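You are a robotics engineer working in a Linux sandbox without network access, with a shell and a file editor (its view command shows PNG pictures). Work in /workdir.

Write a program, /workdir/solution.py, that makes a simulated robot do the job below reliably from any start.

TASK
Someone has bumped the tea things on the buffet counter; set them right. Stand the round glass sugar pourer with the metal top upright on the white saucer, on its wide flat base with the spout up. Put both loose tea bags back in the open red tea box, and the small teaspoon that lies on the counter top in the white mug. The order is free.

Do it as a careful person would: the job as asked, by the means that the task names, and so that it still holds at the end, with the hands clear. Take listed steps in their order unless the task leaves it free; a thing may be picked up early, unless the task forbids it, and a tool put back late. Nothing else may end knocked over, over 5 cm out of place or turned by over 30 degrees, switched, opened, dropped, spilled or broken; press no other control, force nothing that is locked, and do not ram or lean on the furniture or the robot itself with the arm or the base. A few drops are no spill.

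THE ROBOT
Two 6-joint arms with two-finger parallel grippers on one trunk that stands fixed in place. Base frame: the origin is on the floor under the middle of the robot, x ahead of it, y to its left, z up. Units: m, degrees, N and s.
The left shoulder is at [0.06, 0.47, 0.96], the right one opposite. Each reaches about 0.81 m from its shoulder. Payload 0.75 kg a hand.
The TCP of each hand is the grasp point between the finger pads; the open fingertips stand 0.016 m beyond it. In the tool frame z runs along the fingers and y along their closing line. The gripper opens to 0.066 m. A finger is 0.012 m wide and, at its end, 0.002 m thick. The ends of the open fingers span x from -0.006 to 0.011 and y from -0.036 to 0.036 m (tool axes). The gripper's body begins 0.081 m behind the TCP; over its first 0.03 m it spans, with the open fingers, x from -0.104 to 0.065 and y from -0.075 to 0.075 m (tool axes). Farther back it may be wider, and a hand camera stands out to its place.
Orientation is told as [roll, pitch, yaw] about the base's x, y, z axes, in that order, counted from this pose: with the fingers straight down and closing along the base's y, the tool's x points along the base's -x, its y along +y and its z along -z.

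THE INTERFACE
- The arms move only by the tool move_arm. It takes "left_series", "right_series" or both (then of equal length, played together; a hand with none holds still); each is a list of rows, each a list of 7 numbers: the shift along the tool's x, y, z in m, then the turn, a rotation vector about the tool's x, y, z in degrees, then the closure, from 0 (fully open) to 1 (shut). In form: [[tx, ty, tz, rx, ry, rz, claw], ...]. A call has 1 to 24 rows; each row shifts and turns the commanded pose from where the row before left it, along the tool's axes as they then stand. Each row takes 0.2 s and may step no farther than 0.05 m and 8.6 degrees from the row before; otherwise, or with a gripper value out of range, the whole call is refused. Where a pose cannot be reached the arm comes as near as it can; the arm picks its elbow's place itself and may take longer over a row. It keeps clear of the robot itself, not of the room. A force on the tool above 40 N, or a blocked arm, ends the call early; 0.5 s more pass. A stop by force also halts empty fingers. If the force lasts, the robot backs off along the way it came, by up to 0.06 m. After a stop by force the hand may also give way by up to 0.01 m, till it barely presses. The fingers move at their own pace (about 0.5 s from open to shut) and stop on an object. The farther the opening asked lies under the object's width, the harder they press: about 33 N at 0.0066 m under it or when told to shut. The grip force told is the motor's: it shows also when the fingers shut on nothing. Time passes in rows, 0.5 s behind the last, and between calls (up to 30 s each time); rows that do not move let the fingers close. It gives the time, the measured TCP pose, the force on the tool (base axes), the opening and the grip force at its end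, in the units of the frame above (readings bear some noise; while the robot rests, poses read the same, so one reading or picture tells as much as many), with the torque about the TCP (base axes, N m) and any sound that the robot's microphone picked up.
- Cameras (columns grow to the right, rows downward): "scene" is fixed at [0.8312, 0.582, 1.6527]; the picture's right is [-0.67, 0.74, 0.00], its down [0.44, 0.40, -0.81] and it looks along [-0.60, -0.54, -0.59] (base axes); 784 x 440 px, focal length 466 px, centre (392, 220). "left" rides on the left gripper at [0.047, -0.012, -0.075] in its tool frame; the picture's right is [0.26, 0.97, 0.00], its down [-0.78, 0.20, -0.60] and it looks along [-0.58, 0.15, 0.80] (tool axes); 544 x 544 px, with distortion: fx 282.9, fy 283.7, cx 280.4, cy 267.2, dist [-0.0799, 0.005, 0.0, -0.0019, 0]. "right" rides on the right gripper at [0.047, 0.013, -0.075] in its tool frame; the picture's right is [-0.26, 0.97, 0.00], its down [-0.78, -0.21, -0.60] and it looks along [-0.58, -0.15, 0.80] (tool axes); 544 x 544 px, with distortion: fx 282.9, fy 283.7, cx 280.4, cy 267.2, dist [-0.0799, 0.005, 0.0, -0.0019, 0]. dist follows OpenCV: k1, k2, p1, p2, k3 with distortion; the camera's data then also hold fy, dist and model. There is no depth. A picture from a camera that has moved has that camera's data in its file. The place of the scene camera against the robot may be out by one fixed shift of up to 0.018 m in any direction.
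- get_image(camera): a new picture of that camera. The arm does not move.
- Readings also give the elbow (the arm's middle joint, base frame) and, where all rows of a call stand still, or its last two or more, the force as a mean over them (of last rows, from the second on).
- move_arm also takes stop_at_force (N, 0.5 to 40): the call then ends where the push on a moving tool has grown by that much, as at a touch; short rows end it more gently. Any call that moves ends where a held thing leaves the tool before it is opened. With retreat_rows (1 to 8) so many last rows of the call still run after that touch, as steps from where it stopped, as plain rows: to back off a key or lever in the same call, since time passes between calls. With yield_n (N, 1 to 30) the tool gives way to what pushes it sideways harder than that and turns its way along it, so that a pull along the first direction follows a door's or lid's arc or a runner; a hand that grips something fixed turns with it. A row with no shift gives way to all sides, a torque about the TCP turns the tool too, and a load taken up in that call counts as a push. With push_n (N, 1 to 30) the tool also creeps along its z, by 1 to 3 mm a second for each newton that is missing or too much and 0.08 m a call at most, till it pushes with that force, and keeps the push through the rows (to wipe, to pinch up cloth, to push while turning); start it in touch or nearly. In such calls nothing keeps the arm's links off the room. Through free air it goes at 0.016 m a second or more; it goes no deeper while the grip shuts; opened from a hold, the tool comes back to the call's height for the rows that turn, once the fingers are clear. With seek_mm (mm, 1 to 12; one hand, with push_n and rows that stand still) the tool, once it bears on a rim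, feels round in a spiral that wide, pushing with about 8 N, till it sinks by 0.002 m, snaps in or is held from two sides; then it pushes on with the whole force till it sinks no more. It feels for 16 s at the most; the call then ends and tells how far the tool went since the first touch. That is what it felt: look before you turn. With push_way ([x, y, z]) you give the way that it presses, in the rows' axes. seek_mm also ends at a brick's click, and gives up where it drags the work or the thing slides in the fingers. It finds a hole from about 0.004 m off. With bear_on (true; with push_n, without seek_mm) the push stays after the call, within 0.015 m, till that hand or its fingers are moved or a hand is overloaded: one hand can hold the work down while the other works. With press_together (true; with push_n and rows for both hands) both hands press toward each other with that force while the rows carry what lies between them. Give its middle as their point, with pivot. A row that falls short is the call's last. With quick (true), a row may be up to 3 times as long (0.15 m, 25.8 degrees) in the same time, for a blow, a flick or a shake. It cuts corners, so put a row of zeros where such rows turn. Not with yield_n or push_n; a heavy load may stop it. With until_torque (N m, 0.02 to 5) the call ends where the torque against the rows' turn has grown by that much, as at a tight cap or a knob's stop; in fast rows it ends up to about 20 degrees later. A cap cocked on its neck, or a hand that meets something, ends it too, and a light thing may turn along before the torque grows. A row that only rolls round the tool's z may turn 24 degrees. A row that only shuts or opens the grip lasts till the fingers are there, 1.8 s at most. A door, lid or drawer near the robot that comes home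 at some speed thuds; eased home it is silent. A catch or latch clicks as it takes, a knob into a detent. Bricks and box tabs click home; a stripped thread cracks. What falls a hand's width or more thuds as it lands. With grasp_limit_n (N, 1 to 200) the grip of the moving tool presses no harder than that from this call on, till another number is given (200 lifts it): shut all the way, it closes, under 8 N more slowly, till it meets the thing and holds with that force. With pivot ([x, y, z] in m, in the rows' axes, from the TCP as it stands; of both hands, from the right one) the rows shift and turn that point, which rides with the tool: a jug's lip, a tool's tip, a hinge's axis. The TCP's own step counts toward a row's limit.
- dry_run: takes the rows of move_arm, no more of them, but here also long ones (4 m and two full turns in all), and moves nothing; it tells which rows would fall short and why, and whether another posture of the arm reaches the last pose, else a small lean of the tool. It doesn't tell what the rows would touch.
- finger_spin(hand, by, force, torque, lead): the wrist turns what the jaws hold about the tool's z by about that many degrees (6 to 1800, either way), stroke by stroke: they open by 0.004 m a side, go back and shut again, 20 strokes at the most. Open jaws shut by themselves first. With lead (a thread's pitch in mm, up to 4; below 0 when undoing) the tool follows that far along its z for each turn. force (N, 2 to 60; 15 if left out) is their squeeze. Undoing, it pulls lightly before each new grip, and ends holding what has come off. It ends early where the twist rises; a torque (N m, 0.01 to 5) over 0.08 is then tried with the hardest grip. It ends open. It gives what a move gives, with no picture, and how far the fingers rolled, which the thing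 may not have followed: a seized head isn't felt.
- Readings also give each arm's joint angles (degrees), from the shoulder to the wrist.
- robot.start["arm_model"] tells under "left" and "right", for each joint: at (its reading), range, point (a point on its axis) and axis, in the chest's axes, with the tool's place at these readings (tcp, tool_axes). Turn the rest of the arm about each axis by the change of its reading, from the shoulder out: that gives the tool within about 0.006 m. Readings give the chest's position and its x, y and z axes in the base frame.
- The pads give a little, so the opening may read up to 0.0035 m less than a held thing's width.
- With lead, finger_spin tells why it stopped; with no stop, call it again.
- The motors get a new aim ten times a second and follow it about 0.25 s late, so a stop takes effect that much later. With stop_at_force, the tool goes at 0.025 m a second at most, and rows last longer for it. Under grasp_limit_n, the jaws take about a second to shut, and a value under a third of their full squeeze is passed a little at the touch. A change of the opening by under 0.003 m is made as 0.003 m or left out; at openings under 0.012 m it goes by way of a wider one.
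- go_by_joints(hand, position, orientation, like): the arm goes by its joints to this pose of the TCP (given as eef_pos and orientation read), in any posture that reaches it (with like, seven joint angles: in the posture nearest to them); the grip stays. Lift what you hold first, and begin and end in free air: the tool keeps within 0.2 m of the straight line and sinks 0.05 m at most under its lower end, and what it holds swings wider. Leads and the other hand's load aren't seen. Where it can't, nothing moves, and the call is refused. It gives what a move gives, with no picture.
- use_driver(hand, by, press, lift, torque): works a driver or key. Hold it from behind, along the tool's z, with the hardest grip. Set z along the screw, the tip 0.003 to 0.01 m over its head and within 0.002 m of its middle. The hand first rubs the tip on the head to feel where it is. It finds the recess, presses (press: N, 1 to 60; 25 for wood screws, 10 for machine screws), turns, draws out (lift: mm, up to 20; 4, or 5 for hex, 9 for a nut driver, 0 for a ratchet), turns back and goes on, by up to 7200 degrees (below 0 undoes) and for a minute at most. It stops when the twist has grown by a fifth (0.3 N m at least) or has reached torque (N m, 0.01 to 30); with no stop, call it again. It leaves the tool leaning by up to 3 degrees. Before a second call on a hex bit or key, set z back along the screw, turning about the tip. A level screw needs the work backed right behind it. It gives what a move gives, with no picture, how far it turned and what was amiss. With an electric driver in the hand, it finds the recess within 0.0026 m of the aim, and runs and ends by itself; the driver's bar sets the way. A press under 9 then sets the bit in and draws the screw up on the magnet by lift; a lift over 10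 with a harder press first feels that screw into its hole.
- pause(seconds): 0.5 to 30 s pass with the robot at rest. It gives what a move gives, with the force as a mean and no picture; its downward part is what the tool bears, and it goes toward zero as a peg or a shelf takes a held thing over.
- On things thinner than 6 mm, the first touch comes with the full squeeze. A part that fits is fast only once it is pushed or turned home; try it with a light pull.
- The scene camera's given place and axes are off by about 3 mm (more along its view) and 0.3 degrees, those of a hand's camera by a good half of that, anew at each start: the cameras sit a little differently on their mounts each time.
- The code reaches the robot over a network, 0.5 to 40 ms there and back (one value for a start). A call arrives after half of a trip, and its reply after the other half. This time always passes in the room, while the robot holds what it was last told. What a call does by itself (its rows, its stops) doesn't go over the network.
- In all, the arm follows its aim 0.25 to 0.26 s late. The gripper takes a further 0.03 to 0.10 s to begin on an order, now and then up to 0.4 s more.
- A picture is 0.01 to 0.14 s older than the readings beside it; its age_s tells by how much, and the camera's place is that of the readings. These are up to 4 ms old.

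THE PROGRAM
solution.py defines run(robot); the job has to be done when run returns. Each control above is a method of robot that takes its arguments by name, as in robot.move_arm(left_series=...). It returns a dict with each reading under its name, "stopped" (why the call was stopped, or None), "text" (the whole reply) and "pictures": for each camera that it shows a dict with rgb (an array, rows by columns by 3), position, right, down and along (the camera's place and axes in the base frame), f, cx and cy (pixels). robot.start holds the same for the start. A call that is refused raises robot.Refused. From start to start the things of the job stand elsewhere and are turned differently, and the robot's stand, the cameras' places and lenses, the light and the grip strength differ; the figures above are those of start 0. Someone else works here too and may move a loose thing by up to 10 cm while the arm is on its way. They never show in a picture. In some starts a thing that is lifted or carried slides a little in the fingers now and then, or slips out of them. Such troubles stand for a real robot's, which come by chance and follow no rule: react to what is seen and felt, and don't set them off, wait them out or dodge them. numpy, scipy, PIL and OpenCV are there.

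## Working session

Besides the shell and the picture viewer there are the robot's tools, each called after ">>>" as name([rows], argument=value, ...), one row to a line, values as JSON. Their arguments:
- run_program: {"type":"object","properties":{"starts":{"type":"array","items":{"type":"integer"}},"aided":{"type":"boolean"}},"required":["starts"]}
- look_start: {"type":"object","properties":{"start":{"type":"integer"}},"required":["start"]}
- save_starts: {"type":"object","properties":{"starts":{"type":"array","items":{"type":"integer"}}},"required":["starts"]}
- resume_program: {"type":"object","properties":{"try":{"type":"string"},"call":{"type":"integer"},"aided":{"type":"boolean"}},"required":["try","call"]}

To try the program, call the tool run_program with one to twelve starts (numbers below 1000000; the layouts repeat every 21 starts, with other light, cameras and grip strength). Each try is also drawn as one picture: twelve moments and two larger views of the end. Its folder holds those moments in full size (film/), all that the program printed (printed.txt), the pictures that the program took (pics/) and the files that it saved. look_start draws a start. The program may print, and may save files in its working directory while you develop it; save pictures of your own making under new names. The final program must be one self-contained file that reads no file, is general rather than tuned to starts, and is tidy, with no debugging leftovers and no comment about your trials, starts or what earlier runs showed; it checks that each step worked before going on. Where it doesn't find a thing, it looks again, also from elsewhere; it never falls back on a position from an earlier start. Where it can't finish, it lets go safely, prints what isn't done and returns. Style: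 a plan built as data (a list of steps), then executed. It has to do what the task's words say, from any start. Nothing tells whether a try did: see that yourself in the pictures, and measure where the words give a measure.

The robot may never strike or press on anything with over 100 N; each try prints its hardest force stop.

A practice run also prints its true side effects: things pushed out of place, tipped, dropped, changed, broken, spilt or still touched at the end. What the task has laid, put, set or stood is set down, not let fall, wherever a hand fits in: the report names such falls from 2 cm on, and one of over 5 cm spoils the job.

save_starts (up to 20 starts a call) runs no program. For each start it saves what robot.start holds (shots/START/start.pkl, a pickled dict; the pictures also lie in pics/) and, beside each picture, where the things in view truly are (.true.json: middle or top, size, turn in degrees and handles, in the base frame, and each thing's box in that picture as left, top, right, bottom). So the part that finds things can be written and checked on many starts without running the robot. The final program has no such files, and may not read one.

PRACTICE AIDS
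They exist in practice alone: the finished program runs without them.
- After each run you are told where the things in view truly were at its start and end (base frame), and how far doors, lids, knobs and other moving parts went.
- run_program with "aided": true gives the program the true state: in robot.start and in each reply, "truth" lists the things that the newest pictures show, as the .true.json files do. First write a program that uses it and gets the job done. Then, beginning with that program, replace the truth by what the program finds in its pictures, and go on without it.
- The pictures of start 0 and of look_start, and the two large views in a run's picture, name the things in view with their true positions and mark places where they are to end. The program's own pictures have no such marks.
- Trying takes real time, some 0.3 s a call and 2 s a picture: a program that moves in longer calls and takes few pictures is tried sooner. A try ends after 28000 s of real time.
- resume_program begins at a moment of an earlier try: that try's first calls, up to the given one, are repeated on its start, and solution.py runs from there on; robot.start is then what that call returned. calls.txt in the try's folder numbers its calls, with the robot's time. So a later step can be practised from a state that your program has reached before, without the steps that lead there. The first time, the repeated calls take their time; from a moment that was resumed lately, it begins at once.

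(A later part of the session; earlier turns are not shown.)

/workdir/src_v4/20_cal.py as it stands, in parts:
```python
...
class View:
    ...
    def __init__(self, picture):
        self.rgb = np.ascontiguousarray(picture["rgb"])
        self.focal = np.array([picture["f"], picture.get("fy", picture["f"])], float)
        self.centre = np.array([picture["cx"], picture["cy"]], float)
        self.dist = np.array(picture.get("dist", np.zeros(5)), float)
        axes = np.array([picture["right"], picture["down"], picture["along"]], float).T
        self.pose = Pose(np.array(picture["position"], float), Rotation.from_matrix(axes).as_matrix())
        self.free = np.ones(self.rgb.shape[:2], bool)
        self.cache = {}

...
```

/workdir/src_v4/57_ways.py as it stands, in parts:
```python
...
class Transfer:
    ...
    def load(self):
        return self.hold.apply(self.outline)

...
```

>>> run_program(starts=[10514,10515,10516,10517,10518,10519,10520])

```text
start 10514: the program ran to its end; ended at 518 s after 210 calls; force stops 1, the hardest at 40 N; side effects: none; picture: runs/034_start10514/film.png
truly, at the start (base frame, m): sugar pourer middle [0.546, -0.042, 0.93], turned 178.0 degrees; saucer middle [0.445, 0.03, 0.91], turned -1.0 degrees; tea bag middle [0.409, 0.178, 0.905], turned -47.0 degrees; tea box middle [0.53, 0.171, 0.939], turned 3.0 degrees; tea bag middle [0.346, 0.323, 0.905], turned -90.0 degrees; teaspoon middle [0.41, -0.093, 0.907], turned 178.0 degrees; mug middle [0.441, -0.198, 0.947], turned -47.0 degrees; walnut half middle [0.422, 0.519, 0.975], turned -80.0 degrees; walnut half middle [0.413, 0.521, 0.962], turned -161.0 degrees; walnut half middle [0.403, 0.569, 0.965], turned -100.0 degrees; walnut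 half middle [0.4, 0.588, 0.974], turned -170.0 degrees; prune middle [0.422, 0.411, 0.957], turned -145.0 degrees; walnut half middle [0.414, 0.531, 0.949], turned 124.0 degrees; walnut half middle [0.431, 0.565, 0.969], turned 132.0 degrees; walnut half middle [0.431, 0.545, 0.96], turned -43.0 degrees; prune middle [0.409, 0.387, 0.948], turned -106.0 degrees
truly, at the end (base frame, m): sugar pourer middle [0.445, 0.032, 0.974], turned -120.0 degrees; saucer middle [0.443, 0.029, 0.91], turned 0.0 degrees; tea bag middle [0.484, 0.184, 0.94]; tea box middle [0.53, 0.171, 0.939], turned 3.0 degrees; teaspoon middle [0.445, -0.195, 0.969], turned 132.0 degrees; mug middle [0.441, -0.198, 0.947], turned -47.0 degrees; walnut half middle [0.422, 0.519, 0.975], turned -80.0 degrees; walnut half middle [0.413, 0.521, 0.962], turned -161.0 degrees; walnut half middle [0.403, 0.569, 0.965], turned -100.0 degrees; walnut half middle [0.4, 0.588, 0.974], turned -170.0 degrees; prune middle [0.422, 0.411, 0.957], turned -145.0 degrees; walnut half middle [0.431, 0.565, 0.969], turned 132.0 degrees; walnut half middle [0.431, 0.545, 0.96], turned -43.0 degrees; prune middle [0.409, 0.387, 0.948], turned -106.0 degrees; walnut half middle [0.449, 0.517, 0.962], turned -169.0 degrees; walnut half middle [0.409, 0.565, 0.951], turned 97.0 degrees

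start 10515: the program ran to its end; ended at 530 s after 211 calls; force stops 0; side effects: none; picture: runs/034_start10515/film.png
truly, at the start (base frame, m): sugar pourer middle [0.559, -0.055, 0.93], turned -10.0 degrees; saucer middle [0.396, 0.034, 0.91], turned -77.0 degrees; tea bag middle [0.379, 0.157, 0.905], turned 66.0 degrees; tea box middle [0.544, 0.166, 0.939], turned 9.0 degrees; tea bag middle [0.321, 0.267, 0.905], turned -64.0 degrees; teaspoon middle [0.368, -0.072, 0.907], turned -1.0 degrees; mug middle [0.383, -0.175, 0.947], turned -100.0 degrees; walnut half middle [0.417, 0.53, 0.975], turned -85.0 degrees; walnut half middle [0.408, 0.533, 0.962], turned -166.0 degrees; prune middle [0.408, 0.423, 0.957], turned -150.0 degrees; prune middle [0.393, 0.4, 0.948], turned -111.0 degrees; walnut half middle [0.402, 0.582, 0.965], turned -105.0 degrees; prune middle [0.409, 0.431, 0.941], turned -160.0 degrees; walnut half middle [0.401, 0.601, 0.974], turned -175.0 degrees; walnut half middle [0.41, 0.543, 0.949], turned 120.0 degrees; walnut half middle [0.444, 0.526, 0.962], turned -174.0 degrees
truly, at the end (base frame, m): sugar pourer middle [0.396, 0.036, 0.974], turned 75.0 degrees; saucer middle [0.396, 0.034, 0.91], turned -77.0 degrees; tea bag middle [0.564, 0.163, 0.93]; tea box middle [0.544, 0.166, 0.939], turned 9.0 degrees; tea bag middle [0.557, 0.151, 0.93]; teaspoon middle [0.383, -0.136, 0.971], turned -79.0 degrees; mug middle [0.383, -0.175, 0.947], turned -100.0 degrees; walnut half middle [0.417, 0.53, 0.975], turned -85.0 degrees; prune middle [0.408, 0.423, 0.957], turned -150.0 degrees; walnut half middle [0.408, 0.533, 0.962], turned -166.0 degrees; prune middle [0.393, 0.4, 0.948], turned -111.0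 degrees; walnut half middle [0.402, 0.582, 0.965], turned -105.0 degrees; prune middle [0.409, 0.431, 0.941], turned -160.0 degrees; walnut half middle [0.401, 0.601, 0.974], turned -175.0 degrees; prune middle [0.435, 0.441, 0.95], turned -178.0 degrees; walnut half middle [0.444, 0.526, 0.962], turned -174.0 degrees
A try to stand the sugar pourer on the saucer was given up: something holds the hand up over the sugar pourer.

start 10516: the program ran to its end; ended at 748 s after 318 calls; force stops 0; side effects: none; picture: runs/034_start10516/film.png
truly, at the start (base frame, m): sugar pourer middle [0.536, -0.086, 0.931], turned 166.0 degrees; saucer middle [0.441, -0.01, 0.91], turned -177.0 degrees; tea bag middle [0.351, 0.163, 0.905], turned -167.0 degrees; tea box middle [0.528, 0.128, 0.939], turned -1.0 degrees; tea bag middle [0.352, 0.242, 0.905], turned -59.0 degrees; teaspoon middle [0.368, -0.118, 0.907], turned -179.0 degrees; mug middle [0.392, -0.223, 0.947], turned 141.0 degrees; walnut half middle [0.449, 0.484, 0.975], turned -85.0 degrees; walnut half middle [0.44, 0.487, 0.962], turned -166.0 degrees; walnut half middle [0.432, 0.554, 0.974], turned -175.0 degrees; walnut half middle [0.434, 0.535, 0.965], turned -105.0 degrees; walnut half middle [0.442, 0.496, 0.949], turned 120.0 degrees; walnut half middle [0.461, 0.528, 0.969], turned 127.0 degrees; walnut half middle [0.44, 0.53, 0.951], turned 92.0 degrees; walnut half middle [0.46, 0.509, 0.96], turned -48.0 degrees; walnut half middle [0.446, 0.589, 0.977], turned -155.0 degrees
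truly, at the end (base frame, m): sugar pourer middle [0.438, -0.013, 0.974], turned -74.0 degrees; saucer middle [0.441, -0.008, 0.91], turned -175.0 degrees; tea box middle [0.528, 0.128, 0.939], turned -1.0 degrees; tea bag middle [0.492, 0.124, 0.927]; teaspoon middle [0.421, -0.248, 0.97], turned 125.0 degrees; mug middle [0.392, -0.223, 0.947], turned 141.0 degrees; walnut half middle [0.449, 0.484, 0.975], turned -85.0 degrees; walnut half middle [0.44, 0.487, 0.962], turned -166.0 degrees; walnut half middle [0.432, 0.554, 0.974], turned -175.0 degrees; walnut half middle [0.434, 0.535, 0.965], turned -105.0 degrees; walnut half middle [0.442, 0.496, 0.949], turned 120.0 degrees; walnut half middle [0.461, 0.528, 0.969], turned 127.0 degrees; walnut half middle [0.44, 0.53, 0.951], turned 92.0 degrees; walnut half middle [0.46, 0.509, 0.96], turned -48.0 degrees; walnut half middle [0.446, 0.589, 0.977], turned -155.0 degrees; walnut half middle [0.436, 0.581, 0.965], turned -12.0 degrees
A try to stand the sugar pourer on the saucer was given up: the right arm stopped: stopped in row 24 (right hand): the held thing left the tool; the commanded pose is now the measured one.

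start 10517: the program ran to its end; ended at 1011 s after 377 calls; force stops 0; side effects: none; picture: runs/034_start10517/film.png
truly, at the start (base frame, m): sugar pourer middle [0.613, -0.111, 0.931], turned 168.0 degrees; saucer middle [0.49, 0.026, 0.91], turned 102.0 degrees; tea bag middle [0.464, 0.169, 0.905], turned -99.0 degrees; tea box middle [0.686, 0.088, 0.939], turned -173.0 degrees; tea bag middle [0.48, 0.272, 0.905], turned 178.0 degrees; teaspoon middle [0.453, -0.128, 0.907], turned 173.0 degrees; mug middle [0.452, -0.265, 0.947], turned -169.0 degrees; walnut half middle [0.58, 0.535, 0.974], turned 179.0 degrees; walnut half middle [0.59, 0.463, 0.975], turned -90.0 degrees; walnut half middle [0.581, 0.467, 0.962], turned -172.0 degrees; walnut half middle [0.58, 0.516, 0.965], turned -110.0 degrees; walnut half middle [0.584, 0.476, 0.949], turned 114.0 degrees; walnut half middle [0.586, 0.51, 0.951], turned 87.0 degrees; prune middle [0.571, 0.357, 0.957], turned -155.0 degrees; prune middle [0.554, 0.335, 0.948], turned -116.0 degrees; walnut half middle [0.586, 0.561, 0.965], turned -17.0 degrees
truly, at the end (base frame, m): sugar pourer middle [0.49, 0.021, 0.974], turned -104.0 degrees; saucer middle [0.49, 0.026, 0.91], turned 102.0 degrees; tea bag middle [0.694, 0.079, 0.923]; tea box middle [0.686, 0.088, 0.939], turned -173.0 degrees; tea bag middle [0.675, 0.08, 0.932]; teaspoon middle [0.47, -0.281, 0.97], turned 106.0 degrees; mug middle [0.452, -0.265, 0.947], turned -169.0 degrees; prune middle [0.571, 0.357, 0.957], turned -155.0 degrees; prune middle [0.554, 0.335, 0.948], turned -116.0 degrees; prune middle [0.563, 0.344, 0.929], turned -113.0 degrees; prune middle [0.557, 0.315, 0.932], turned -57.0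 degrees; prune middle [0.6, 0.372, 0.95], turned 177.0 degrees; walnut half middle [0.643, 0.484, 0.981], turned 27.0 degrees; prune middle [0.573, 0.33, 0.918], turned -98.0 degrees; prune middle [0.6, 0.368, 0.93], turned -176.0 degrees; prune middle [0.61, 0.349, 0.948], turned 169.0 degrees
A try to put the second tea bag in the tea box was given up: the second tea bag needs another grip.
A try to put the second tea bag in the tea box was given up: the second tea bag needs another grip.
A try to put the teaspoon in the mug was given up: the teaspoon needs another grip.

start 10518: the program ran to its end; ended at 448 s after 205 calls; force stops 0; side effects: none; picture: runs/034_start10518/film.png
truly, at the start (base frame, m): sugar pourer middle [0.556, 0.033, 0.931], turned 24.0 degrees; saucer middle [0.44, 0.109, 0.91], turned -175.0 degrees; tea bag middle [0.397, 0.236, 0.905], turned -86.0 degrees; tea box middle [0.51, 0.244, 0.939], turned 5.0 degrees; tea bag middle [0.322, 0.319, 0.905], turned 84.0 degrees; teaspoon middle [0.44, -0.027, 0.907], turned 19.0 degrees; mug middle [0.399, -0.142, 0.947], turned 97.0 degrees; prune middle [0.394, 0.48, 0.957], turned -143.0 degrees; prune middle [0.382, 0.456, 0.948], turned -104.0 degrees; walnut half middle [0.39, 0.588, 0.975], turned -78.0 degrees; prune middle [0.394, 0.488, 0.941], turned -153.0 degrees; prune middle [0.419, 0.501, 0.95], turned -171.0 degrees; walnut half middle [0.381, 0.59, 0.962], turned -159.0 degrees; prune middle [0.389, 0.436, 0.932], turned -45.0 degrees; prune middle [0.433, 0.481, 0.948], turned -179.0 degrees; prune middle [0.425, 0.462, 0.941], turned -177.0 degrees
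truly, at the end (base frame, m): sugar pourer middle [0.439, 0.104, 0.974], turned -74.0 degrees; saucer middle [0.44, 0.11, 0.91], turned -174.0 degrees; tea bag middle [0.521, 0.232, 0.935]; tea box middle [0.51, 0.244, 0.939], turned 5.0 degrees; teaspoon middle [0.387, -0.143, 0.971], turned -49.0 degrees; mug middle [0.399, -0.142, 0.947], turned 97.0 degrees; prune middle [0.394, 0.48, 0.957], turned -143.0 degrees; prune middle [0.382, 0.456, 0.948], turned -104.0 degrees; walnut half middle [0.39, 0.588, 0.975], turned -78.0 degrees; prune middle [0.394, 0.488, 0.941], turned -153.0 degrees; prune middle [0.419, 0.501, 0.95], turned -171.0 degrees; walnut half middle [0.381, 0.59, 0.962], turned -159.0 degrees; prune middle [0.389, 0.436, 0.932], turned -45.0 degrees; prune middle [0.388, 0.466, 0.929], turned -101.0 degrees; prune middle [0.433, 0.481, 0.948], turned -179.0 degrees; prune middle [0.425, 0.462, 0.941], turned -177.0 degrees

start 10519: the program ran to its end; ended at 714 s after 300 calls; force stops 0; side effects: none; picture: runs/034_start10519/film.png
truly, at the start (base frame, m): sugar pourer middle [0.499, 0.055, 0.931], turned 173.0 degrees; saucer middle [0.358, 0.146, 0.91], turned -1.0 degrees; tea bag middle [0.368, 0.274, 0.905], turned 70.0 degrees; tea box middle [0.591, 0.271, 0.939], turned 113.0 degrees; tea bag middle [0.324, 0.362, 0.905], turned 44.0 degrees; teaspoon middle [0.392, 0.0, 0.907], turned 177.0 degrees; mug middle [0.376, -0.106, 0.947], turned 141.0 degrees; prune middle [0.395, 0.493, 0.948], turned -110.0 degrees; prune middle [0.41, 0.516, 0.957], turned -149.0 degrees; prune middle [0.4, 0.473, 0.932], turned -51.0 degrees; prune middle [0.411, 0.524, 0.941], turned -159.0 degrees; prune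 spoon middle [0.45, 0.431, 0.962], turned -82.0 degrees; prune middle [0.437, 0.534, 0.95], turned -178.0 degrees; prune middle [0.439, 0.495, 0.941], turned 177.0 degrees; prune middle [0.449, 0.512, 0.948], turned 175.0 degrees; prune middle [0.43, 0.448, 0.929], turned 10.0 degrees
truly, at the end (base frame, m): sugar pourer middle [0.359, 0.141, 0.974], turned -139.0 degrees; saucer middle [0.358, 0.146, 0.91], turned -1.0 degrees; tea box middle [0.591, 0.271, 0.939], turned 113.0 degrees; mug middle [0.376, -0.106, 0.947], turned 141.0 degrees; prune middle [0.395, 0.493, 0.948], turned -110.0 degrees; prune middle [0.41, 0.516, 0.957], turned -149.0 degrees; prune middle [0.4, 0.473, 0.932], turned -51.0 degrees; prune middle [0.411, 0.524, 0.941], turned -159.0 degrees; prune spoon middle [0.45, 0.431, 0.962], turned -82.0 degrees; prune middle [0.403, 0.503, 0.929], turned -107.0 degrees; prune middle [0.437, 0.534, 0.95], turned -178.0 degrees; prune middle [0.439, 0.495, 0.941], turned 177.0 degrees; prune middle [0.449, 0.512, 0.948], turned 175.0 degrees; walnut half middle [0.418, 0.624, 0.975], turned -84.0 degrees; prune middle [0.43, 0.448, 0.929], turned 10.0 degrees; handled bowl middle [0.444, 0.444, 0.937], turned -88.0 degrees

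start 10520: the program ran to its end; ended at 521 s after 179 calls; force stops 0; side effects: none; picture: runs/034_start10520/film.png
truly, at the start (base frame, m): sugar pourer middle [0.615, -0.058, 0.93], turned 162.0 degrees; saucer middle [0.487, -0.02, 0.91], turned -95.0 degrees; tea bag middle [0.457, 0.098, 0.905], turned -101.0 degrees; tea box middle [0.612, 0.09, 0.939], turned -5.0 degrees; tea bag middle [0.451, 0.247, 0.905], turned -107.0 degrees; teaspoon middle [0.556, -0.139, 0.907], turned 169.0 degrees; mug middle [0.405, -0.241, 0.947], turned -93.0 degrees; walnut half middle [0.542, 0.521, 0.974], turned -179.0 degrees; walnut half middle [0.543, 0.502, 0.965], turned -108.0 degrees; walnut half middle [0.554, 0.45, 0.975], turned -88.0 degrees; walnut half middle [0.545, 0.454, 0.962], turned -170.0 degrees; walnut half middle [0.547, 0.548, 0.965], turned -16.0 degrees; walnut half middle [0.548, 0.497, 0.951], turned 89.0 degrees; walnut half middle [0.548, 0.463, 0.949], turned 116.0 degrees; walnut half middle [0.558, 0.555, 0.977], turned -159.0 degrees; walnut half middle [0.569, 0.494, 0.969], turned 123.0 degrees
truly, at the end (base frame, m): sugar pourer middle [0.485, -0.012, 0.974], turned -79.0 degrees; saucer middle [0.485, -0.016, 0.91], turned -89.0 degrees; tea box middle [0.611, 0.091, 0.939], turned -5.0 degrees; teaspoon middle [0.423, -0.22, 0.969], turned 168.0 degrees; mug middle [0.405, -0.241, 0.947], turned -93.0 degrees; walnut half middle [0.542, 0.521, 0.974], turned -179.0 degrees; walnut half middle [0.543, 0.502, 0.965], turned -108.0 degrees; walnut half middle [0.554, 0.45, 0.975], turned -88.0 degrees; walnut half middle [0.545, 0.454, 0.962], turned -170.0 degrees; walnut half middle [0.547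, 0.548, 0.965], turned -16.0 degrees; walnut half middle [0.548, 0.497, 0.951], turned 89.0 degrees; walnut half middle [0.558, 0.555, 0.977], turned -159.0 degrees; walnut half middle [0.569, 0.494, 0.969], turned 123.0 degrees; walnut half middle [0.567, 0.475, 0.96], turned -51.0 degrees; walnut half middle [0.552, 0.598, 0.978], turned 18.0 degrees; prune middle [0.539, 0.343, 0.957], turned -153.0 degrees
```

```bash
cd /workdir && cmp solution.py final_v4.py.txt && echo same; cat fv.py im2.py; python3 fv.py 034; ls runs/034_start10519 runs/034_start10519/pics | head -40; for d in runs/034_*; do echo $d $(ls $d/pics/*.png $d/pics/*.jpg 2>/dev/null | wc -l); done
```

```text
same
"""fv.py RUN: end views of a batch"""
import cv2,numpy as np,sys,glob
ims=[]
for d in sorted(glob.glob(f'runs/{sys.argv[1]}_*')):
    im=cv2.imread(d+'/film.png')[620:980,:640].copy(); cv2.putText(im,d.split('start')[1],(5,22),0,.7,(0,255,0),2); ims.append(im)
ims+=[ims[0]*0]*(len(ims)%2)
cv2.imwrite('pics/e.png',np.vstack([np.hstack(ims[k:k+2]) for k in range(0,len(ims),2)]))
"""im2.py RUN scale n n n..: sheet of the run's own pictures"""
import sys,glob,cv2,numpy as np,re
run,sc=sys.argv[1],float(sys.argv[2]); ims=[]
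for c in sys.argv[3:]:
    f=glob.glob(f'/workdir/runs/{run}/pics/{int(c):03d}_*.png')[0]
    im=cv2.resize(cv2.imread(f),(int(544*sc),)*2,interpolation=cv2.INTER_AREA); cv2.putText(im,str(c),(5,22),0,.7,(0,255,0),2); ims.append(im)
cols=min(len(ims),int(1700/544/sc)); ims+=[ims[0]*0]*(-len(ims)%cols)
cv2.imwrite('/workdir/pics/m.png',np.vstack([np.hstack(ims[k:k+cols]) for k in range(0,len(ims),cols)]))
runs/034_start10519:
calls.txt
film
film.png
pics
printed.txt
solution.py

runs/034_start10519/pics:
000_left.json
000_left.png
000_right.json
000_right.png
000_scene.json
000_scene.png
005_left.json
005_left.png
007_left.json
007_left.png
010_left.json
010_left.png
012_left.json
012_left.png
015_left.json
015_left.png
017_left.json
017_left.png
020_left.json
020_left.png
027_right.json
027_right.png
029_right.json
029_right.png
032_right.json
032_right.png
034_right.json
034_right.png
037_right.json
037_right.png
039_right.json
runs/034_start10514 58
runs/034_start10515 67
runs/034_start10516 91
runs/034_start10517 108
runs/034_start10518 55
runs/034_start10519 88
runs/034_start10520 56
```

View /workdir/pics/e.png

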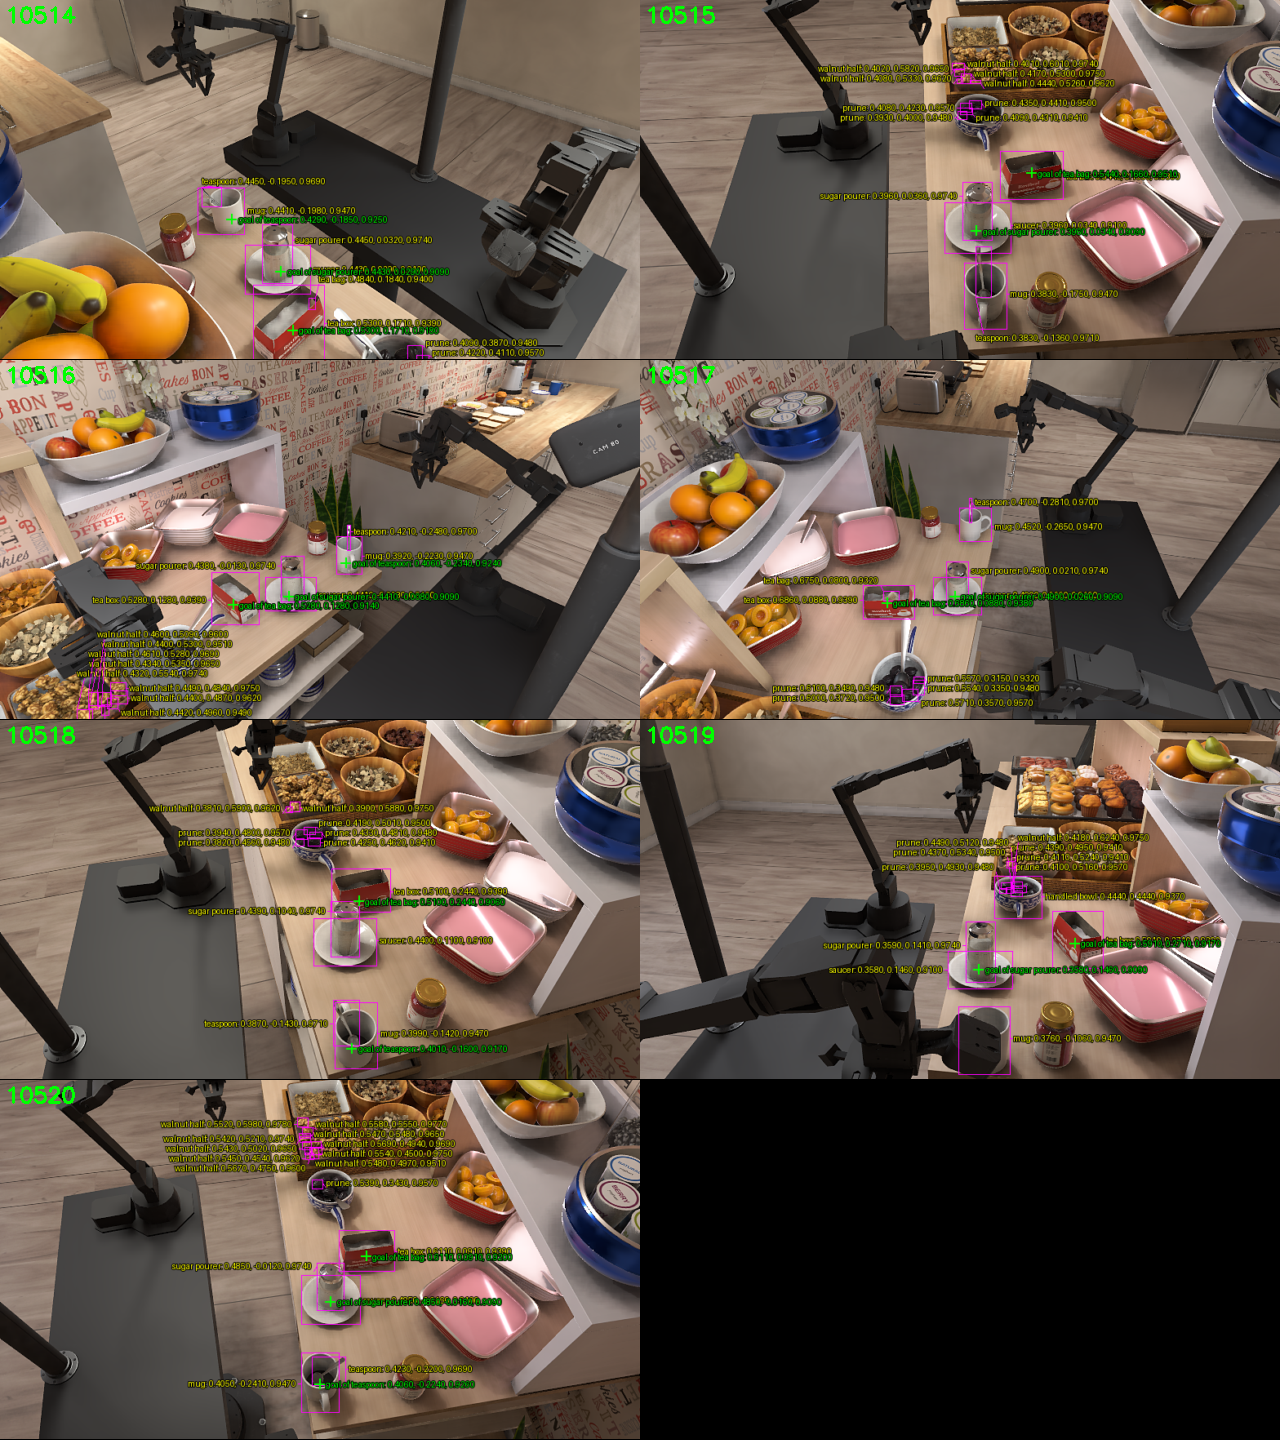

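```bash
cd /workdir && cat runs/034_start10519/pics/005_left.json | tr -d ' \n' | cut -c1-400; echo; ls shots | tr '\n' ' '; cat > cv.py <<'E'
"""cv.py RUN: crops of box, mug and saucer from the last survey's hand pictures"""
import sys,glob,json,cv2,numpy as np,pickle
rows=[]
for d in sorted(glob.glob(f'runs/{sys.argv[1]}_*')):
    s=int(d.split('start')[1]); T={t['name']:np.array(t['centre']) for t in pickle.load(open(f'data/{21+s%21}.pkl','rb'))['truth']}; ims=[]
    F=sorted(glob.glob(d+'/pics/*.json'))[-14:]
    for name,size in (('tea box',.1),('mug',.1)):
        best=None
        for f in F:
            c=json.load(open(f)); r=T[name]+[0,0,.02]-c['position']; z=r@c['along']; u=np.array([r@c['right'],r@c['down']])/z*c['f']+[c['cx'],c['cy']]
            if z<=0: continue
            m=-r[2]/np.linalg.norm(r)-np.linalg.norm(r)-max(0,abs(u[0]-272)-170)/100-max(0,abs(u[1]-190)-120)/100
            if best is None or m>best[0]: best=m,f,u,size/z*c['f']
        _,f,u,h=best; im=cv2.getRectSubPix(cv2.imread(f[:-4]+'png'),(int(2*h),)*2,tuple(map(float,u))); im=cv2.resize(im,(200,200),interpolation=cv2.INTER_CUBIC); ims.append(im)
    cv2.putText(ims[0],str(s),(5,18),0,.55,(0,255,0),2); rows.append(np.vstack(ims))
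cv2.imwrite('pics/c.png',np.hstack(rows))
E
python3 cv.py 034
```

```text
{"position":[0.4071,0.419,1.2317],"right":[0.3521,-0.8208,0.4498],"down":[-0.9322,-0.3506,0.09],"along":[0.0838,-0.4509,-0.8886],"f":282.9,"cx":280.4,"cy":267.2,"fy":283.7,"dist":[-0.0799,0.005,0.0,-0.0019,0],"model":"radial","age_s":0.024}

0 1 10 11 12 13 14 15 16 17 18 19 2 20 21 22 23 24 25 26 27 28 29 3 30 31 32 33 34 35 36 37 38 39 4 5 6 7 8 9 
```

View /workdir/pics/c.png

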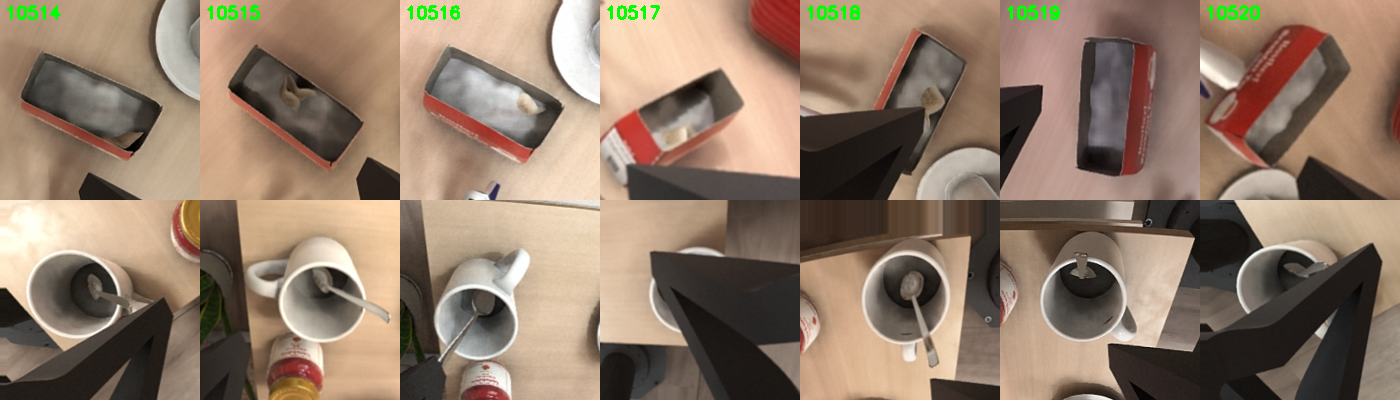

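>>> run_program(starts=[10500,10501,10502,10503,10504,10505,10506])

```text
start 10500: the program ran to its end; ended at 596 s after 259 calls; force stops 0; side effects: none; picture: runs/035_start10500/film.png
truly, at the start (base frame, m): sugar pourer middle [0.464, -0.062, 0.931], turned 169.0 degrees; saucer middle [0.36, 0.022, 0.91], turned -93.0 degrees; tea bag middle [0.324, 0.167, 0.905], turned 35.0 degrees; tea box middle [0.577, 0.189, 0.939], turned 104.0 degrees; tea bag middle [0.311, 0.308, 0.905], turned -61.0 degrees; teaspoon middle [0.337, -0.109, 0.907], turned -177.0 degrees; mug middle [0.338, -0.206, 0.947], turned -179.0 degrees; walnut half middle [0.422, 0.511, 0.975], turned -88.0 degrees; walnut half middle [0.413, 0.514, 0.962], turned -170.0 degrees; prune middle [0.407, 0.404, 0.957], turned -153.0 degrees; walnut half middle [0.411, 0.563, 0.965], turned -108.0 degrees; walnut half middle [0.41, 0.582, 0.974], turned -179.0 degrees; walnut half middle [0.416, 0.524, 0.949], turned 116.0 degrees; walnut half middle [0.437, 0.555, 0.969], turned 123.0 degrees; walnut half middle [0.435, 0.536, 0.96], turned -51.0 degrees; walnut half middle [0.449, 0.505, 0.962], turned -177.0 degrees
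truly, at the end (base frame, m): sugar pourer middle [0.364, 0.026, 0.974], turned -135.0 degrees; saucer middle [0.36, 0.022, 0.91], turned -93.0 degrees; tea bag middle [0.586, 0.202, 0.927]; tea box middle [0.577, 0.189, 0.939], turned 104.0 degrees; tea bag middle [0.591, 0.179, 0.933]; teaspoon middle [0.374, -0.216, 0.97], turned 136.0 degrees; mug middle [0.338, -0.206, 0.947], turned -179.0 degrees; walnut half middle [0.422, 0.511, 0.975], turned -88.0 degrees; walnut half middle [0.413, 0.514, 0.962], turned -170.0 degrees; prune middle [0.407, 0.404, 0.957], turned -153.0 degrees; walnut half middle [0.411, 0.563, 0.965], turned -108.0 degrees; walnut half middle [0.41, 0.582, 0.974], turned -179.0 degrees; walnut half middle [0.437, 0.555, 0.969], turned 123.0 degrees; prune middle [0.39, 0.382, 0.948], turned -114.0 degrees; walnut half middle [0.435, 0.536, 0.96], turned -51.0 degrees; walnut half middle [0.449, 0.505, 0.962], turned -177.0 degrees

start 10501: the program ran to its end; ended at 598 s after 259 calls; force stops 0; side effects: none; picture: runs/035_start10501/film.png
truly, at the start (base frame, m): sugar pourer middle [0.468, -0.023, 0.931], turned 178.0 degrees; saucer middle [0.32, 0.047, 0.91], turned -83.0 degrees; tea bag middle [0.316, 0.196, 0.905], turned -81.0 degrees; tea box middle [0.452, 0.129, 0.939], turned 95.0 degrees; tea bag middle [0.262, 0.29, 0.905], turned 85.0 degrees; teaspoon middle [0.349, -0.069, 0.907], turned 4.0 degrees; mug middle [0.317, -0.186, 0.947], turned 85.0 degrees; walnut half middle [0.337, 0.535, 0.975], turned -79.0 degrees; prune middle [0.339, 0.428, 0.957], turned -144.0 degrees; walnut half middle [0.328, 0.538, 0.962], turned -161.0 degrees; walnut half middle [0.364, 0.534,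 0.962], turned -168.0 degrees; walnut half middle [0.397, 0.537, 0.975], turned 97.0 degrees; walnut half middle [0.385, 0.566, 0.981], turned 38.0 degrees; walnut half middle [0.373, 0.552, 0.968], turned 77.0 degrees; prune middle [0.364, 0.448, 0.95], turned -172.0 degrees; prune middle [0.326, 0.404, 0.948], turned -105.0 degrees
truly, at the end (base frame, m): sugar pourer middle [0.316, 0.052, 0.974], turned -92.0 degrees; saucer middle [0.32, 0.047, 0.91], turned -83.0 degrees; tea box middle [0.452, 0.129, 0.939], turned 95.0 degrees; teaspoon middle [0.293, -0.189, 0.974], turned -37.0 degrees; mug middle [0.317, -0.186, 0.947], turned 85.0 degrees; walnut half middle [0.337, 0.535, 0.975], turned -79.0 degrees; walnut half middle [0.328, 0.538, 0.962], turned -161.0 degrees; prune middle [0.339, 0.428, 0.957], turned -144.0 degrees; walnut half middle [0.364, 0.534, 0.962], turned -168.0 degrees; walnut half middle [0.397, 0.537, 0.975], turned 97.0 degrees; walnut half middle [0.385, 0.566, 0.981], turned 38.0 degrees; walnut half middle [0.373, 0.552, 0.968], turned 77.0 degrees; prune middle [0.364, 0.448, 0.95], turned -172.0 degrees; prune middle [0.326, 0.404, 0.948], turned -105.0 degrees; walnut half middle [0.345, 0.581, 0.969], turned 132.0 degrees; walnut half middle [0.346, 0.562, 0.96], turned -42.0 degrees

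start 10502: the program ran to its end; ended at 890 s after 364 calls; force stops 0; side effects: none; picture: runs/035_start10502/film.png
truly, at the start (base frame, m): sugar pourer middle [0.577, -0.141, 0.931], turned -180.0 degrees; saucer middle [0.423, -0.068, 0.91], turned 114.0 degrees; tea bag middle [0.497, 0.074, 0.905], turned -88.0 degrees; tea box middle [0.63, 0.093, 0.939], turned -78.0 degrees; tea bag middle [0.348, 0.25, 0.905], turned 78.0 degrees; teaspoon middle [0.459, -0.19, 0.907], turned 6.0 degrees; mug middle [0.487, -0.281, 0.947], turned 150.0 degrees; walnut half middle [0.402, 0.481, 0.974], turned -168.0 degrees; walnut half middle [0.411, 0.518, 0.977], turned -148.0 degrees; walnut half middle [0.407, 0.463, 0.965], turned -98.0 degrees; walnut half middle [0.397, 0.558, 0.978], turned 29.0 degrees; walnut half middle [0.403, 0.509, 0.965], turned -5.0 degrees; walnut half middle [0.421, 0.543, 0.979], turned 29.0 degrees; walnut half middle [0.438, 0.533, 0.986], turned -53.0 degrees; walnut half middle [0.428, 0.414, 0.975], turned -77.0 degrees; walnut half middle [0.434, 0.459, 0.969], turned 134.0 degrees
truly, at the end (base frame, m): sugar pourer middle [0.424, -0.07, 0.974], turned -108.0 degrees; saucer middle [0.423, -0.068, 0.91], turned 114.0 degrees; tea box middle [0.63, 0.093, 0.939], turned -78.0 degrees; teaspoon middle [0.515, -0.276, 0.969], turned -155.0 degrees; mug middle [0.487, -0.281, 0.947], turned 150.0 degrees; walnut half middle [0.402, 0.481, 0.974], turned -168.0 degrees; walnut half middle [0.411, 0.518, 0.977], turned -148.0 degrees; walnut half middle [0.407, 0.463, 0.965], turned -98.0 degrees; walnut half middle [0.397, 0.558, 0.978], turned 29.0 degrees; walnut half middle [0.403, 0.509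, 0.965], turned -5.0 degrees; walnut half middle [0.421, 0.543, 0.979], turned 29.0 degrees; walnut half middle [0.438, 0.533, 0.986], turned -53.0 degrees; walnut half middle [0.428, 0.414, 0.975], turned -77.0 degrees; walnut half middle [0.434, 0.459, 0.969], turned 134.0 degrees; walnut half middle [0.404, 0.549, 0.965], turned 153.0 degrees; walnut half middle [0.418, 0.415, 0.962], turned -159.0 degrees
A try to put the teaspoon in the mug was given up: the right arm stopped: stopped in row 7 (right hand): the held thing left the tool; the commanded pose is now the measured one.
A try to put the teaspoon in the mug was given up: the right arm stopped: stopped in row 7 (right hand): the held thing left the tool; the commanded pose is now the measured one.
A try to put the teaspoon in the mug was given up: the right arm stopped: stopped in row 15 (right hand): the held thing left the tool; the commanded pose is now the measured one.

start 10503: the program ran to its end; ended at 643 s after 264 calls; force stops 0; side effects: none; picture: runs/035_start10503/film.png
truly, at the start (base frame, m): sugar pourer middle [0.551, -0.077, 0.93], turned 150.0 degrees; saucer middle [0.461, 0.016, 0.91], turned 170.0 degrees; tea bag middle [0.425, 0.139, 0.905], turned -106.0 degrees; tea box middle [0.552, 0.136, 0.939], turned -6.0 degrees; tea bag middle [0.382, 0.232, 0.905], turned 62.0 degrees; teaspoon middle [0.429, -0.13, 0.907], turned -2.0 degrees; mug middle [0.414, -0.219, 0.947], turned -96.0 degrees; walnut half middle [0.503, 0.497, 0.975], turned -89.0 degrees; walnut half middle [0.494, 0.5, 0.962], turned -171.0 degrees; walnut half middle [0.492, 0.568, 0.974], turned -180.0 degrees; walnut half middle [0.492, 0.549, 0.965], turned -110.0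 degrees; prune middle [0.485, 0.39, 0.957], turned -154.0 degrees; prune middle [0.468, 0.369, 0.948], turned -115.0 degrees; walnut half middle [0.497, 0.51, 0.949], turned 115.0 degrees; walnut half middle [0.498, 0.544, 0.951], turned 87.0 degrees; walnut half middle [0.519, 0.54, 0.969], turned 122.0 degrees
truly, at the end (base frame, m): sugar pourer middle [0.459, 0.013, 0.974], turned -112.0 degrees; saucer middle [0.461, 0.016, 0.91], turned 170.0 degrees; tea box middle [0.552, 0.136, 0.939], turned -6.0 degrees; tea bag middle [0.537, 0.15, 0.921]; teaspoon middle [0.439, -0.18, 0.976], turned -156.0 degrees; mug middle [0.414, -0.219, 0.947], turned -96.0 degrees; walnut half middle [0.503, 0.497, 0.975], turned -89.0 degrees; walnut half middle [0.494, 0.5, 0.962], turned -171.0 degrees; walnut half middle [0.492, 0.568, 0.974], turned -180.0 degrees; walnut half middle [0.492, 0.549, 0.965], turned -110.0 degrees; prune middle [0.485, 0.39, 0.957], turned -154.0 degrees; prune middle [0.468, 0.369, 0.948], turned -115.0 degrees; walnut half middle [0.498, 0.544, 0.951], turned 87.0 degrees; walnut half middle [0.519, 0.54, 0.969], turned 122.0 degrees; walnut half middle [0.516, 0.521, 0.96], turned -52.0 degrees; prune middle [0.487, 0.398, 0.941], turned -164.0 degrees

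start 10504: the program ran to its end; ended at 464 s after 197 calls; force stops 0; side effects: none; picture: runs/035_start10504/film.png
truly, at the start (base frame, m): sugar pourer middle [0.534, -0.085, 0.931], turned 169.0 degrees; saucer middle [0.392, 0.02, 0.91], turned 177.0 degrees; tea bag middle [0.419, 0.14, 0.905], turned 179.0 degrees; tea box middle [0.552, 0.128, 0.939], turned -5.0 degrees; tea bag middle [0.382, 0.233, 0.905], turned -103.0 degrees; teaspoon middle [0.433, -0.106, 0.907], turned 180.0 degrees; mug middle [0.363, -0.201, 0.947], turned 31.0 degrees; walnut half middle [0.5, 0.488, 0.975], turned -89.0 degrees; walnut half middle [0.491, 0.492, 0.962], turned -170.0 degrees; walnut half middle [0.488, 0.56, 0.974], turned -179.0 degrees; walnut half middle [0.489, 0.541, 0.965], turned -109.0 degrees; prune middle [0.483, 0.382, 0.957], turned -154.0 degrees; walnut half middle [0.494, 0.501, 0.949], turned 116.0 degrees; walnut half middle [0.494, 0.535, 0.951], turned 88.0 degrees; walnut half middle [0.515, 0.532, 0.969], turned 123.0 degrees; walnut half middle [0.513, 0.513, 0.96], turned -52.0 degrees
truly, at the end (base frame, m): sugar pourer middle [0.397, 0.024, 0.974], turned -107.0 degrees; saucer middle [0.392, 0.02, 0.91], turned 177.0 degrees; tea bag middle [0.525, 0.141, 0.925]; tea box middle [0.552, 0.128, 0.939], turned -5.0 degrees; tea bag middle [0.532, 0.128, 0.928]; teaspoon middle [0.369, -0.215, 0.971], turned 155.0 degrees; mug middle [0.363, -0.201, 0.947], turned 31.0 degrees; walnut half middle [0.5, 0.488, 0.975], turned -89.0 degrees; walnut half middle [0.491, 0.492, 0.962], turned -170.0 degrees; walnut half middle [0.488, 0.56, 0.974], turned -179.0 degrees; walnut half middle [0.489, 0.541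, 0.965], turned -109.0 degrees; prune middle [0.483, 0.382, 0.957], turned -154.0 degrees; walnut half middle [0.494, 0.501, 0.949], turned 116.0 degrees; prune middle [0.466, 0.36, 0.948], turned -115.0 degrees; walnut half middle [0.494, 0.535, 0.951], turned 88.0 degrees; walnut half middle [0.515, 0.532, 0.969], turned 123.0 degrees

start 10505: the program ran to its end; ended at 672 s after 264 calls; force stops 0; side effects: none; picture: runs/035_start10505/film.png
truly, at the start (base frame, m): sugar pourer middle [0.591, -0.181, 0.931], turned 170.0 degrees; saucer middle [0.439, -0.096, 0.91], turned -96.0 degrees; tea bag middle [0.469, 0.055, 0.905], turned 67.0 degrees; tea box middle [0.604, 0.032, 0.939], turned -4.0 degrees; tea bag middle [0.444, 0.258, 0.905], turned 18.0 degrees; teaspoon middle [0.467, -0.208, 0.907], turned -4.0 degrees; mug middle [0.429, -0.313, 0.947], turned -143.0 degrees; walnut half middle [0.53, 0.462, 0.974], turned -178.0 degrees; walnut half middle [0.531, 0.444, 0.965], turned -108.0 degrees; walnut half middle [0.535, 0.489, 0.965], turned -15.0 degrees; walnut half middle [0.545, 0.496, 0.977], turned -158.0 degrees; walnut half middle [0.539, 0.539, 0.978], turned 18.0 degrees; walnut half middle [0.543, 0.391, 0.975], turned -87.0 degrees; walnut half middle [0.534, 0.395, 0.962], turned -169.0 degrees; walnut half middle [0.544, 0.529, 0.965], turned 143.0 degrees; walnut half middle [0.536, 0.438, 0.951], turned 89.0 degrees
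truly, at the end (base frame, m): sugar pourer middle [0.443, -0.097, 0.974], turned -106.0 degrees; saucer middle [0.439, -0.096, 0.91], turned -96.0 degrees; tea bag middle [0.56, 0.033, 0.932]; tea box middle [0.604, 0.032, 0.939], turned -4.0 degrees; mug middle [0.429, -0.313, 0.947], turned -143.0 degrees; walnut half middle [0.53, 0.462, 0.974], turned -178.0 degrees; walnut half middle [0.531, 0.444, 0.965], turned -108.0 degrees; walnut half middle [0.535, 0.489, 0.965], turned -15.0 degrees; walnut half middle [0.543, 0.391, 0.975], turned -87.0 degrees; walnut half middle [0.534, 0.395, 0.962], turned -169.0 degrees; walnut half middle [0.536, 0.438, 0.951], turned 89.0 degrees; walnut half middle [0.537, 0.404, 0.949], turned 117.0 degrees; walnut half middle [0.556, 0.416, 0.96], turned -51.0 degrees; walnut half middle [0.57, 0.386, 0.962], turned -177.0 degrees; walnut half middle [0.58, 0.402, 0.968], turned 69.0 degrees; walnut half middle [0.595, 0.415, 0.981], turned 30.0 degrees
A try to put the first tea bag in the tea box was given up: the first tea bag needs another grip.

start 10506: the program ran to its end; ended at 485 s after 201 calls; force stops 0; side effects: none; picture: runs/035_start10506/film.png
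truly, at the start (base frame, m): sugar pourer middle [0.561, -0.204, 0.931], turned 172.0 degrees; saucer middle [0.406, -0.133, 0.91], turned 85.0 degrees; tea bag middle [0.398, 0.006, 0.905], turned 60.0 degrees; tea box middle [0.534, 0.008, 0.939], turned 4.0 degrees; tea bag middle [0.345, 0.198, 0.905], turned 46.0 degrees; teaspoon middle [0.468, -0.271, 0.907], turned 13.0 degrees; mug middle [0.408, -0.383, 0.947], turned -10.0 degrees; walnut half middle [0.398, 0.501, 0.978], turned 27.0 degrees; walnut half middle [0.411, 0.46, 0.977], turned -150.0 degrees; walnut half middle [0.4, 0.424, 0.974], turned -170.0 degrees; walnut half middle [0.422, 0.485, 0.979], turned 27.0 degrees; walnut half middle [0.401, 0.451, 0.965], turned -7.0 degrees; walnut half middle [0.438, 0.474, 0.986], turned -56.0 degrees; walnut half middle [0.405, 0.492, 0.965], turned 151.0 degrees; walnut half middle [0.404, 0.405, 0.965], turned -100.0 degrees; walnut half middle [0.407, 0.447, 0.949], turned 62.0 degrees
truly, at the end (base frame, m): sugar pourer middle [0.407, -0.127, 0.974], turned -77.0 degrees; saucer middle [0.406, -0.133, 0.91], turned 85.0 degrees; tea bag middle [0.54, 0.002, 0.935]; tea box middle [0.534, 0.008, 0.939], turned 4.0 degrees; teaspoon middle [0.39, -0.356, 0.972], turned -83.0 degrees; mug middle [0.408, -0.383, 0.947], turned -10.0 degrees; walnut half middle [0.398, 0.501, 0.978], turned 27.0 degrees; walnut half middle [0.411, 0.46, 0.977], turned -150.0 degrees; walnut half middle [0.4, 0.424, 0.974], turned -170.0 degrees; walnut half middle [0.422, 0.485, 0.979], turned 27.0 degrees; walnut half middle [0.401, 0.451, 0.965], turned -7.0 degrees; walnut half middle [0.438, 0.474, 0.986], turned -56.0 degrees; walnut half middle [0.405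, 0.492, 0.965], turned 151.0 degrees; walnut half middle [0.404, 0.405, 0.965], turned -100.0 degrees; walnut half middle [0.407, 0.447, 0.949], turned 62.0 degrees; walnut half middle [0.444, 0.499, 0.972], turned -91.0 degrees
```

```bash
cd /workdir && python3 cv.py 035 && python3 fv.py 035
```

```text
(no output)
```

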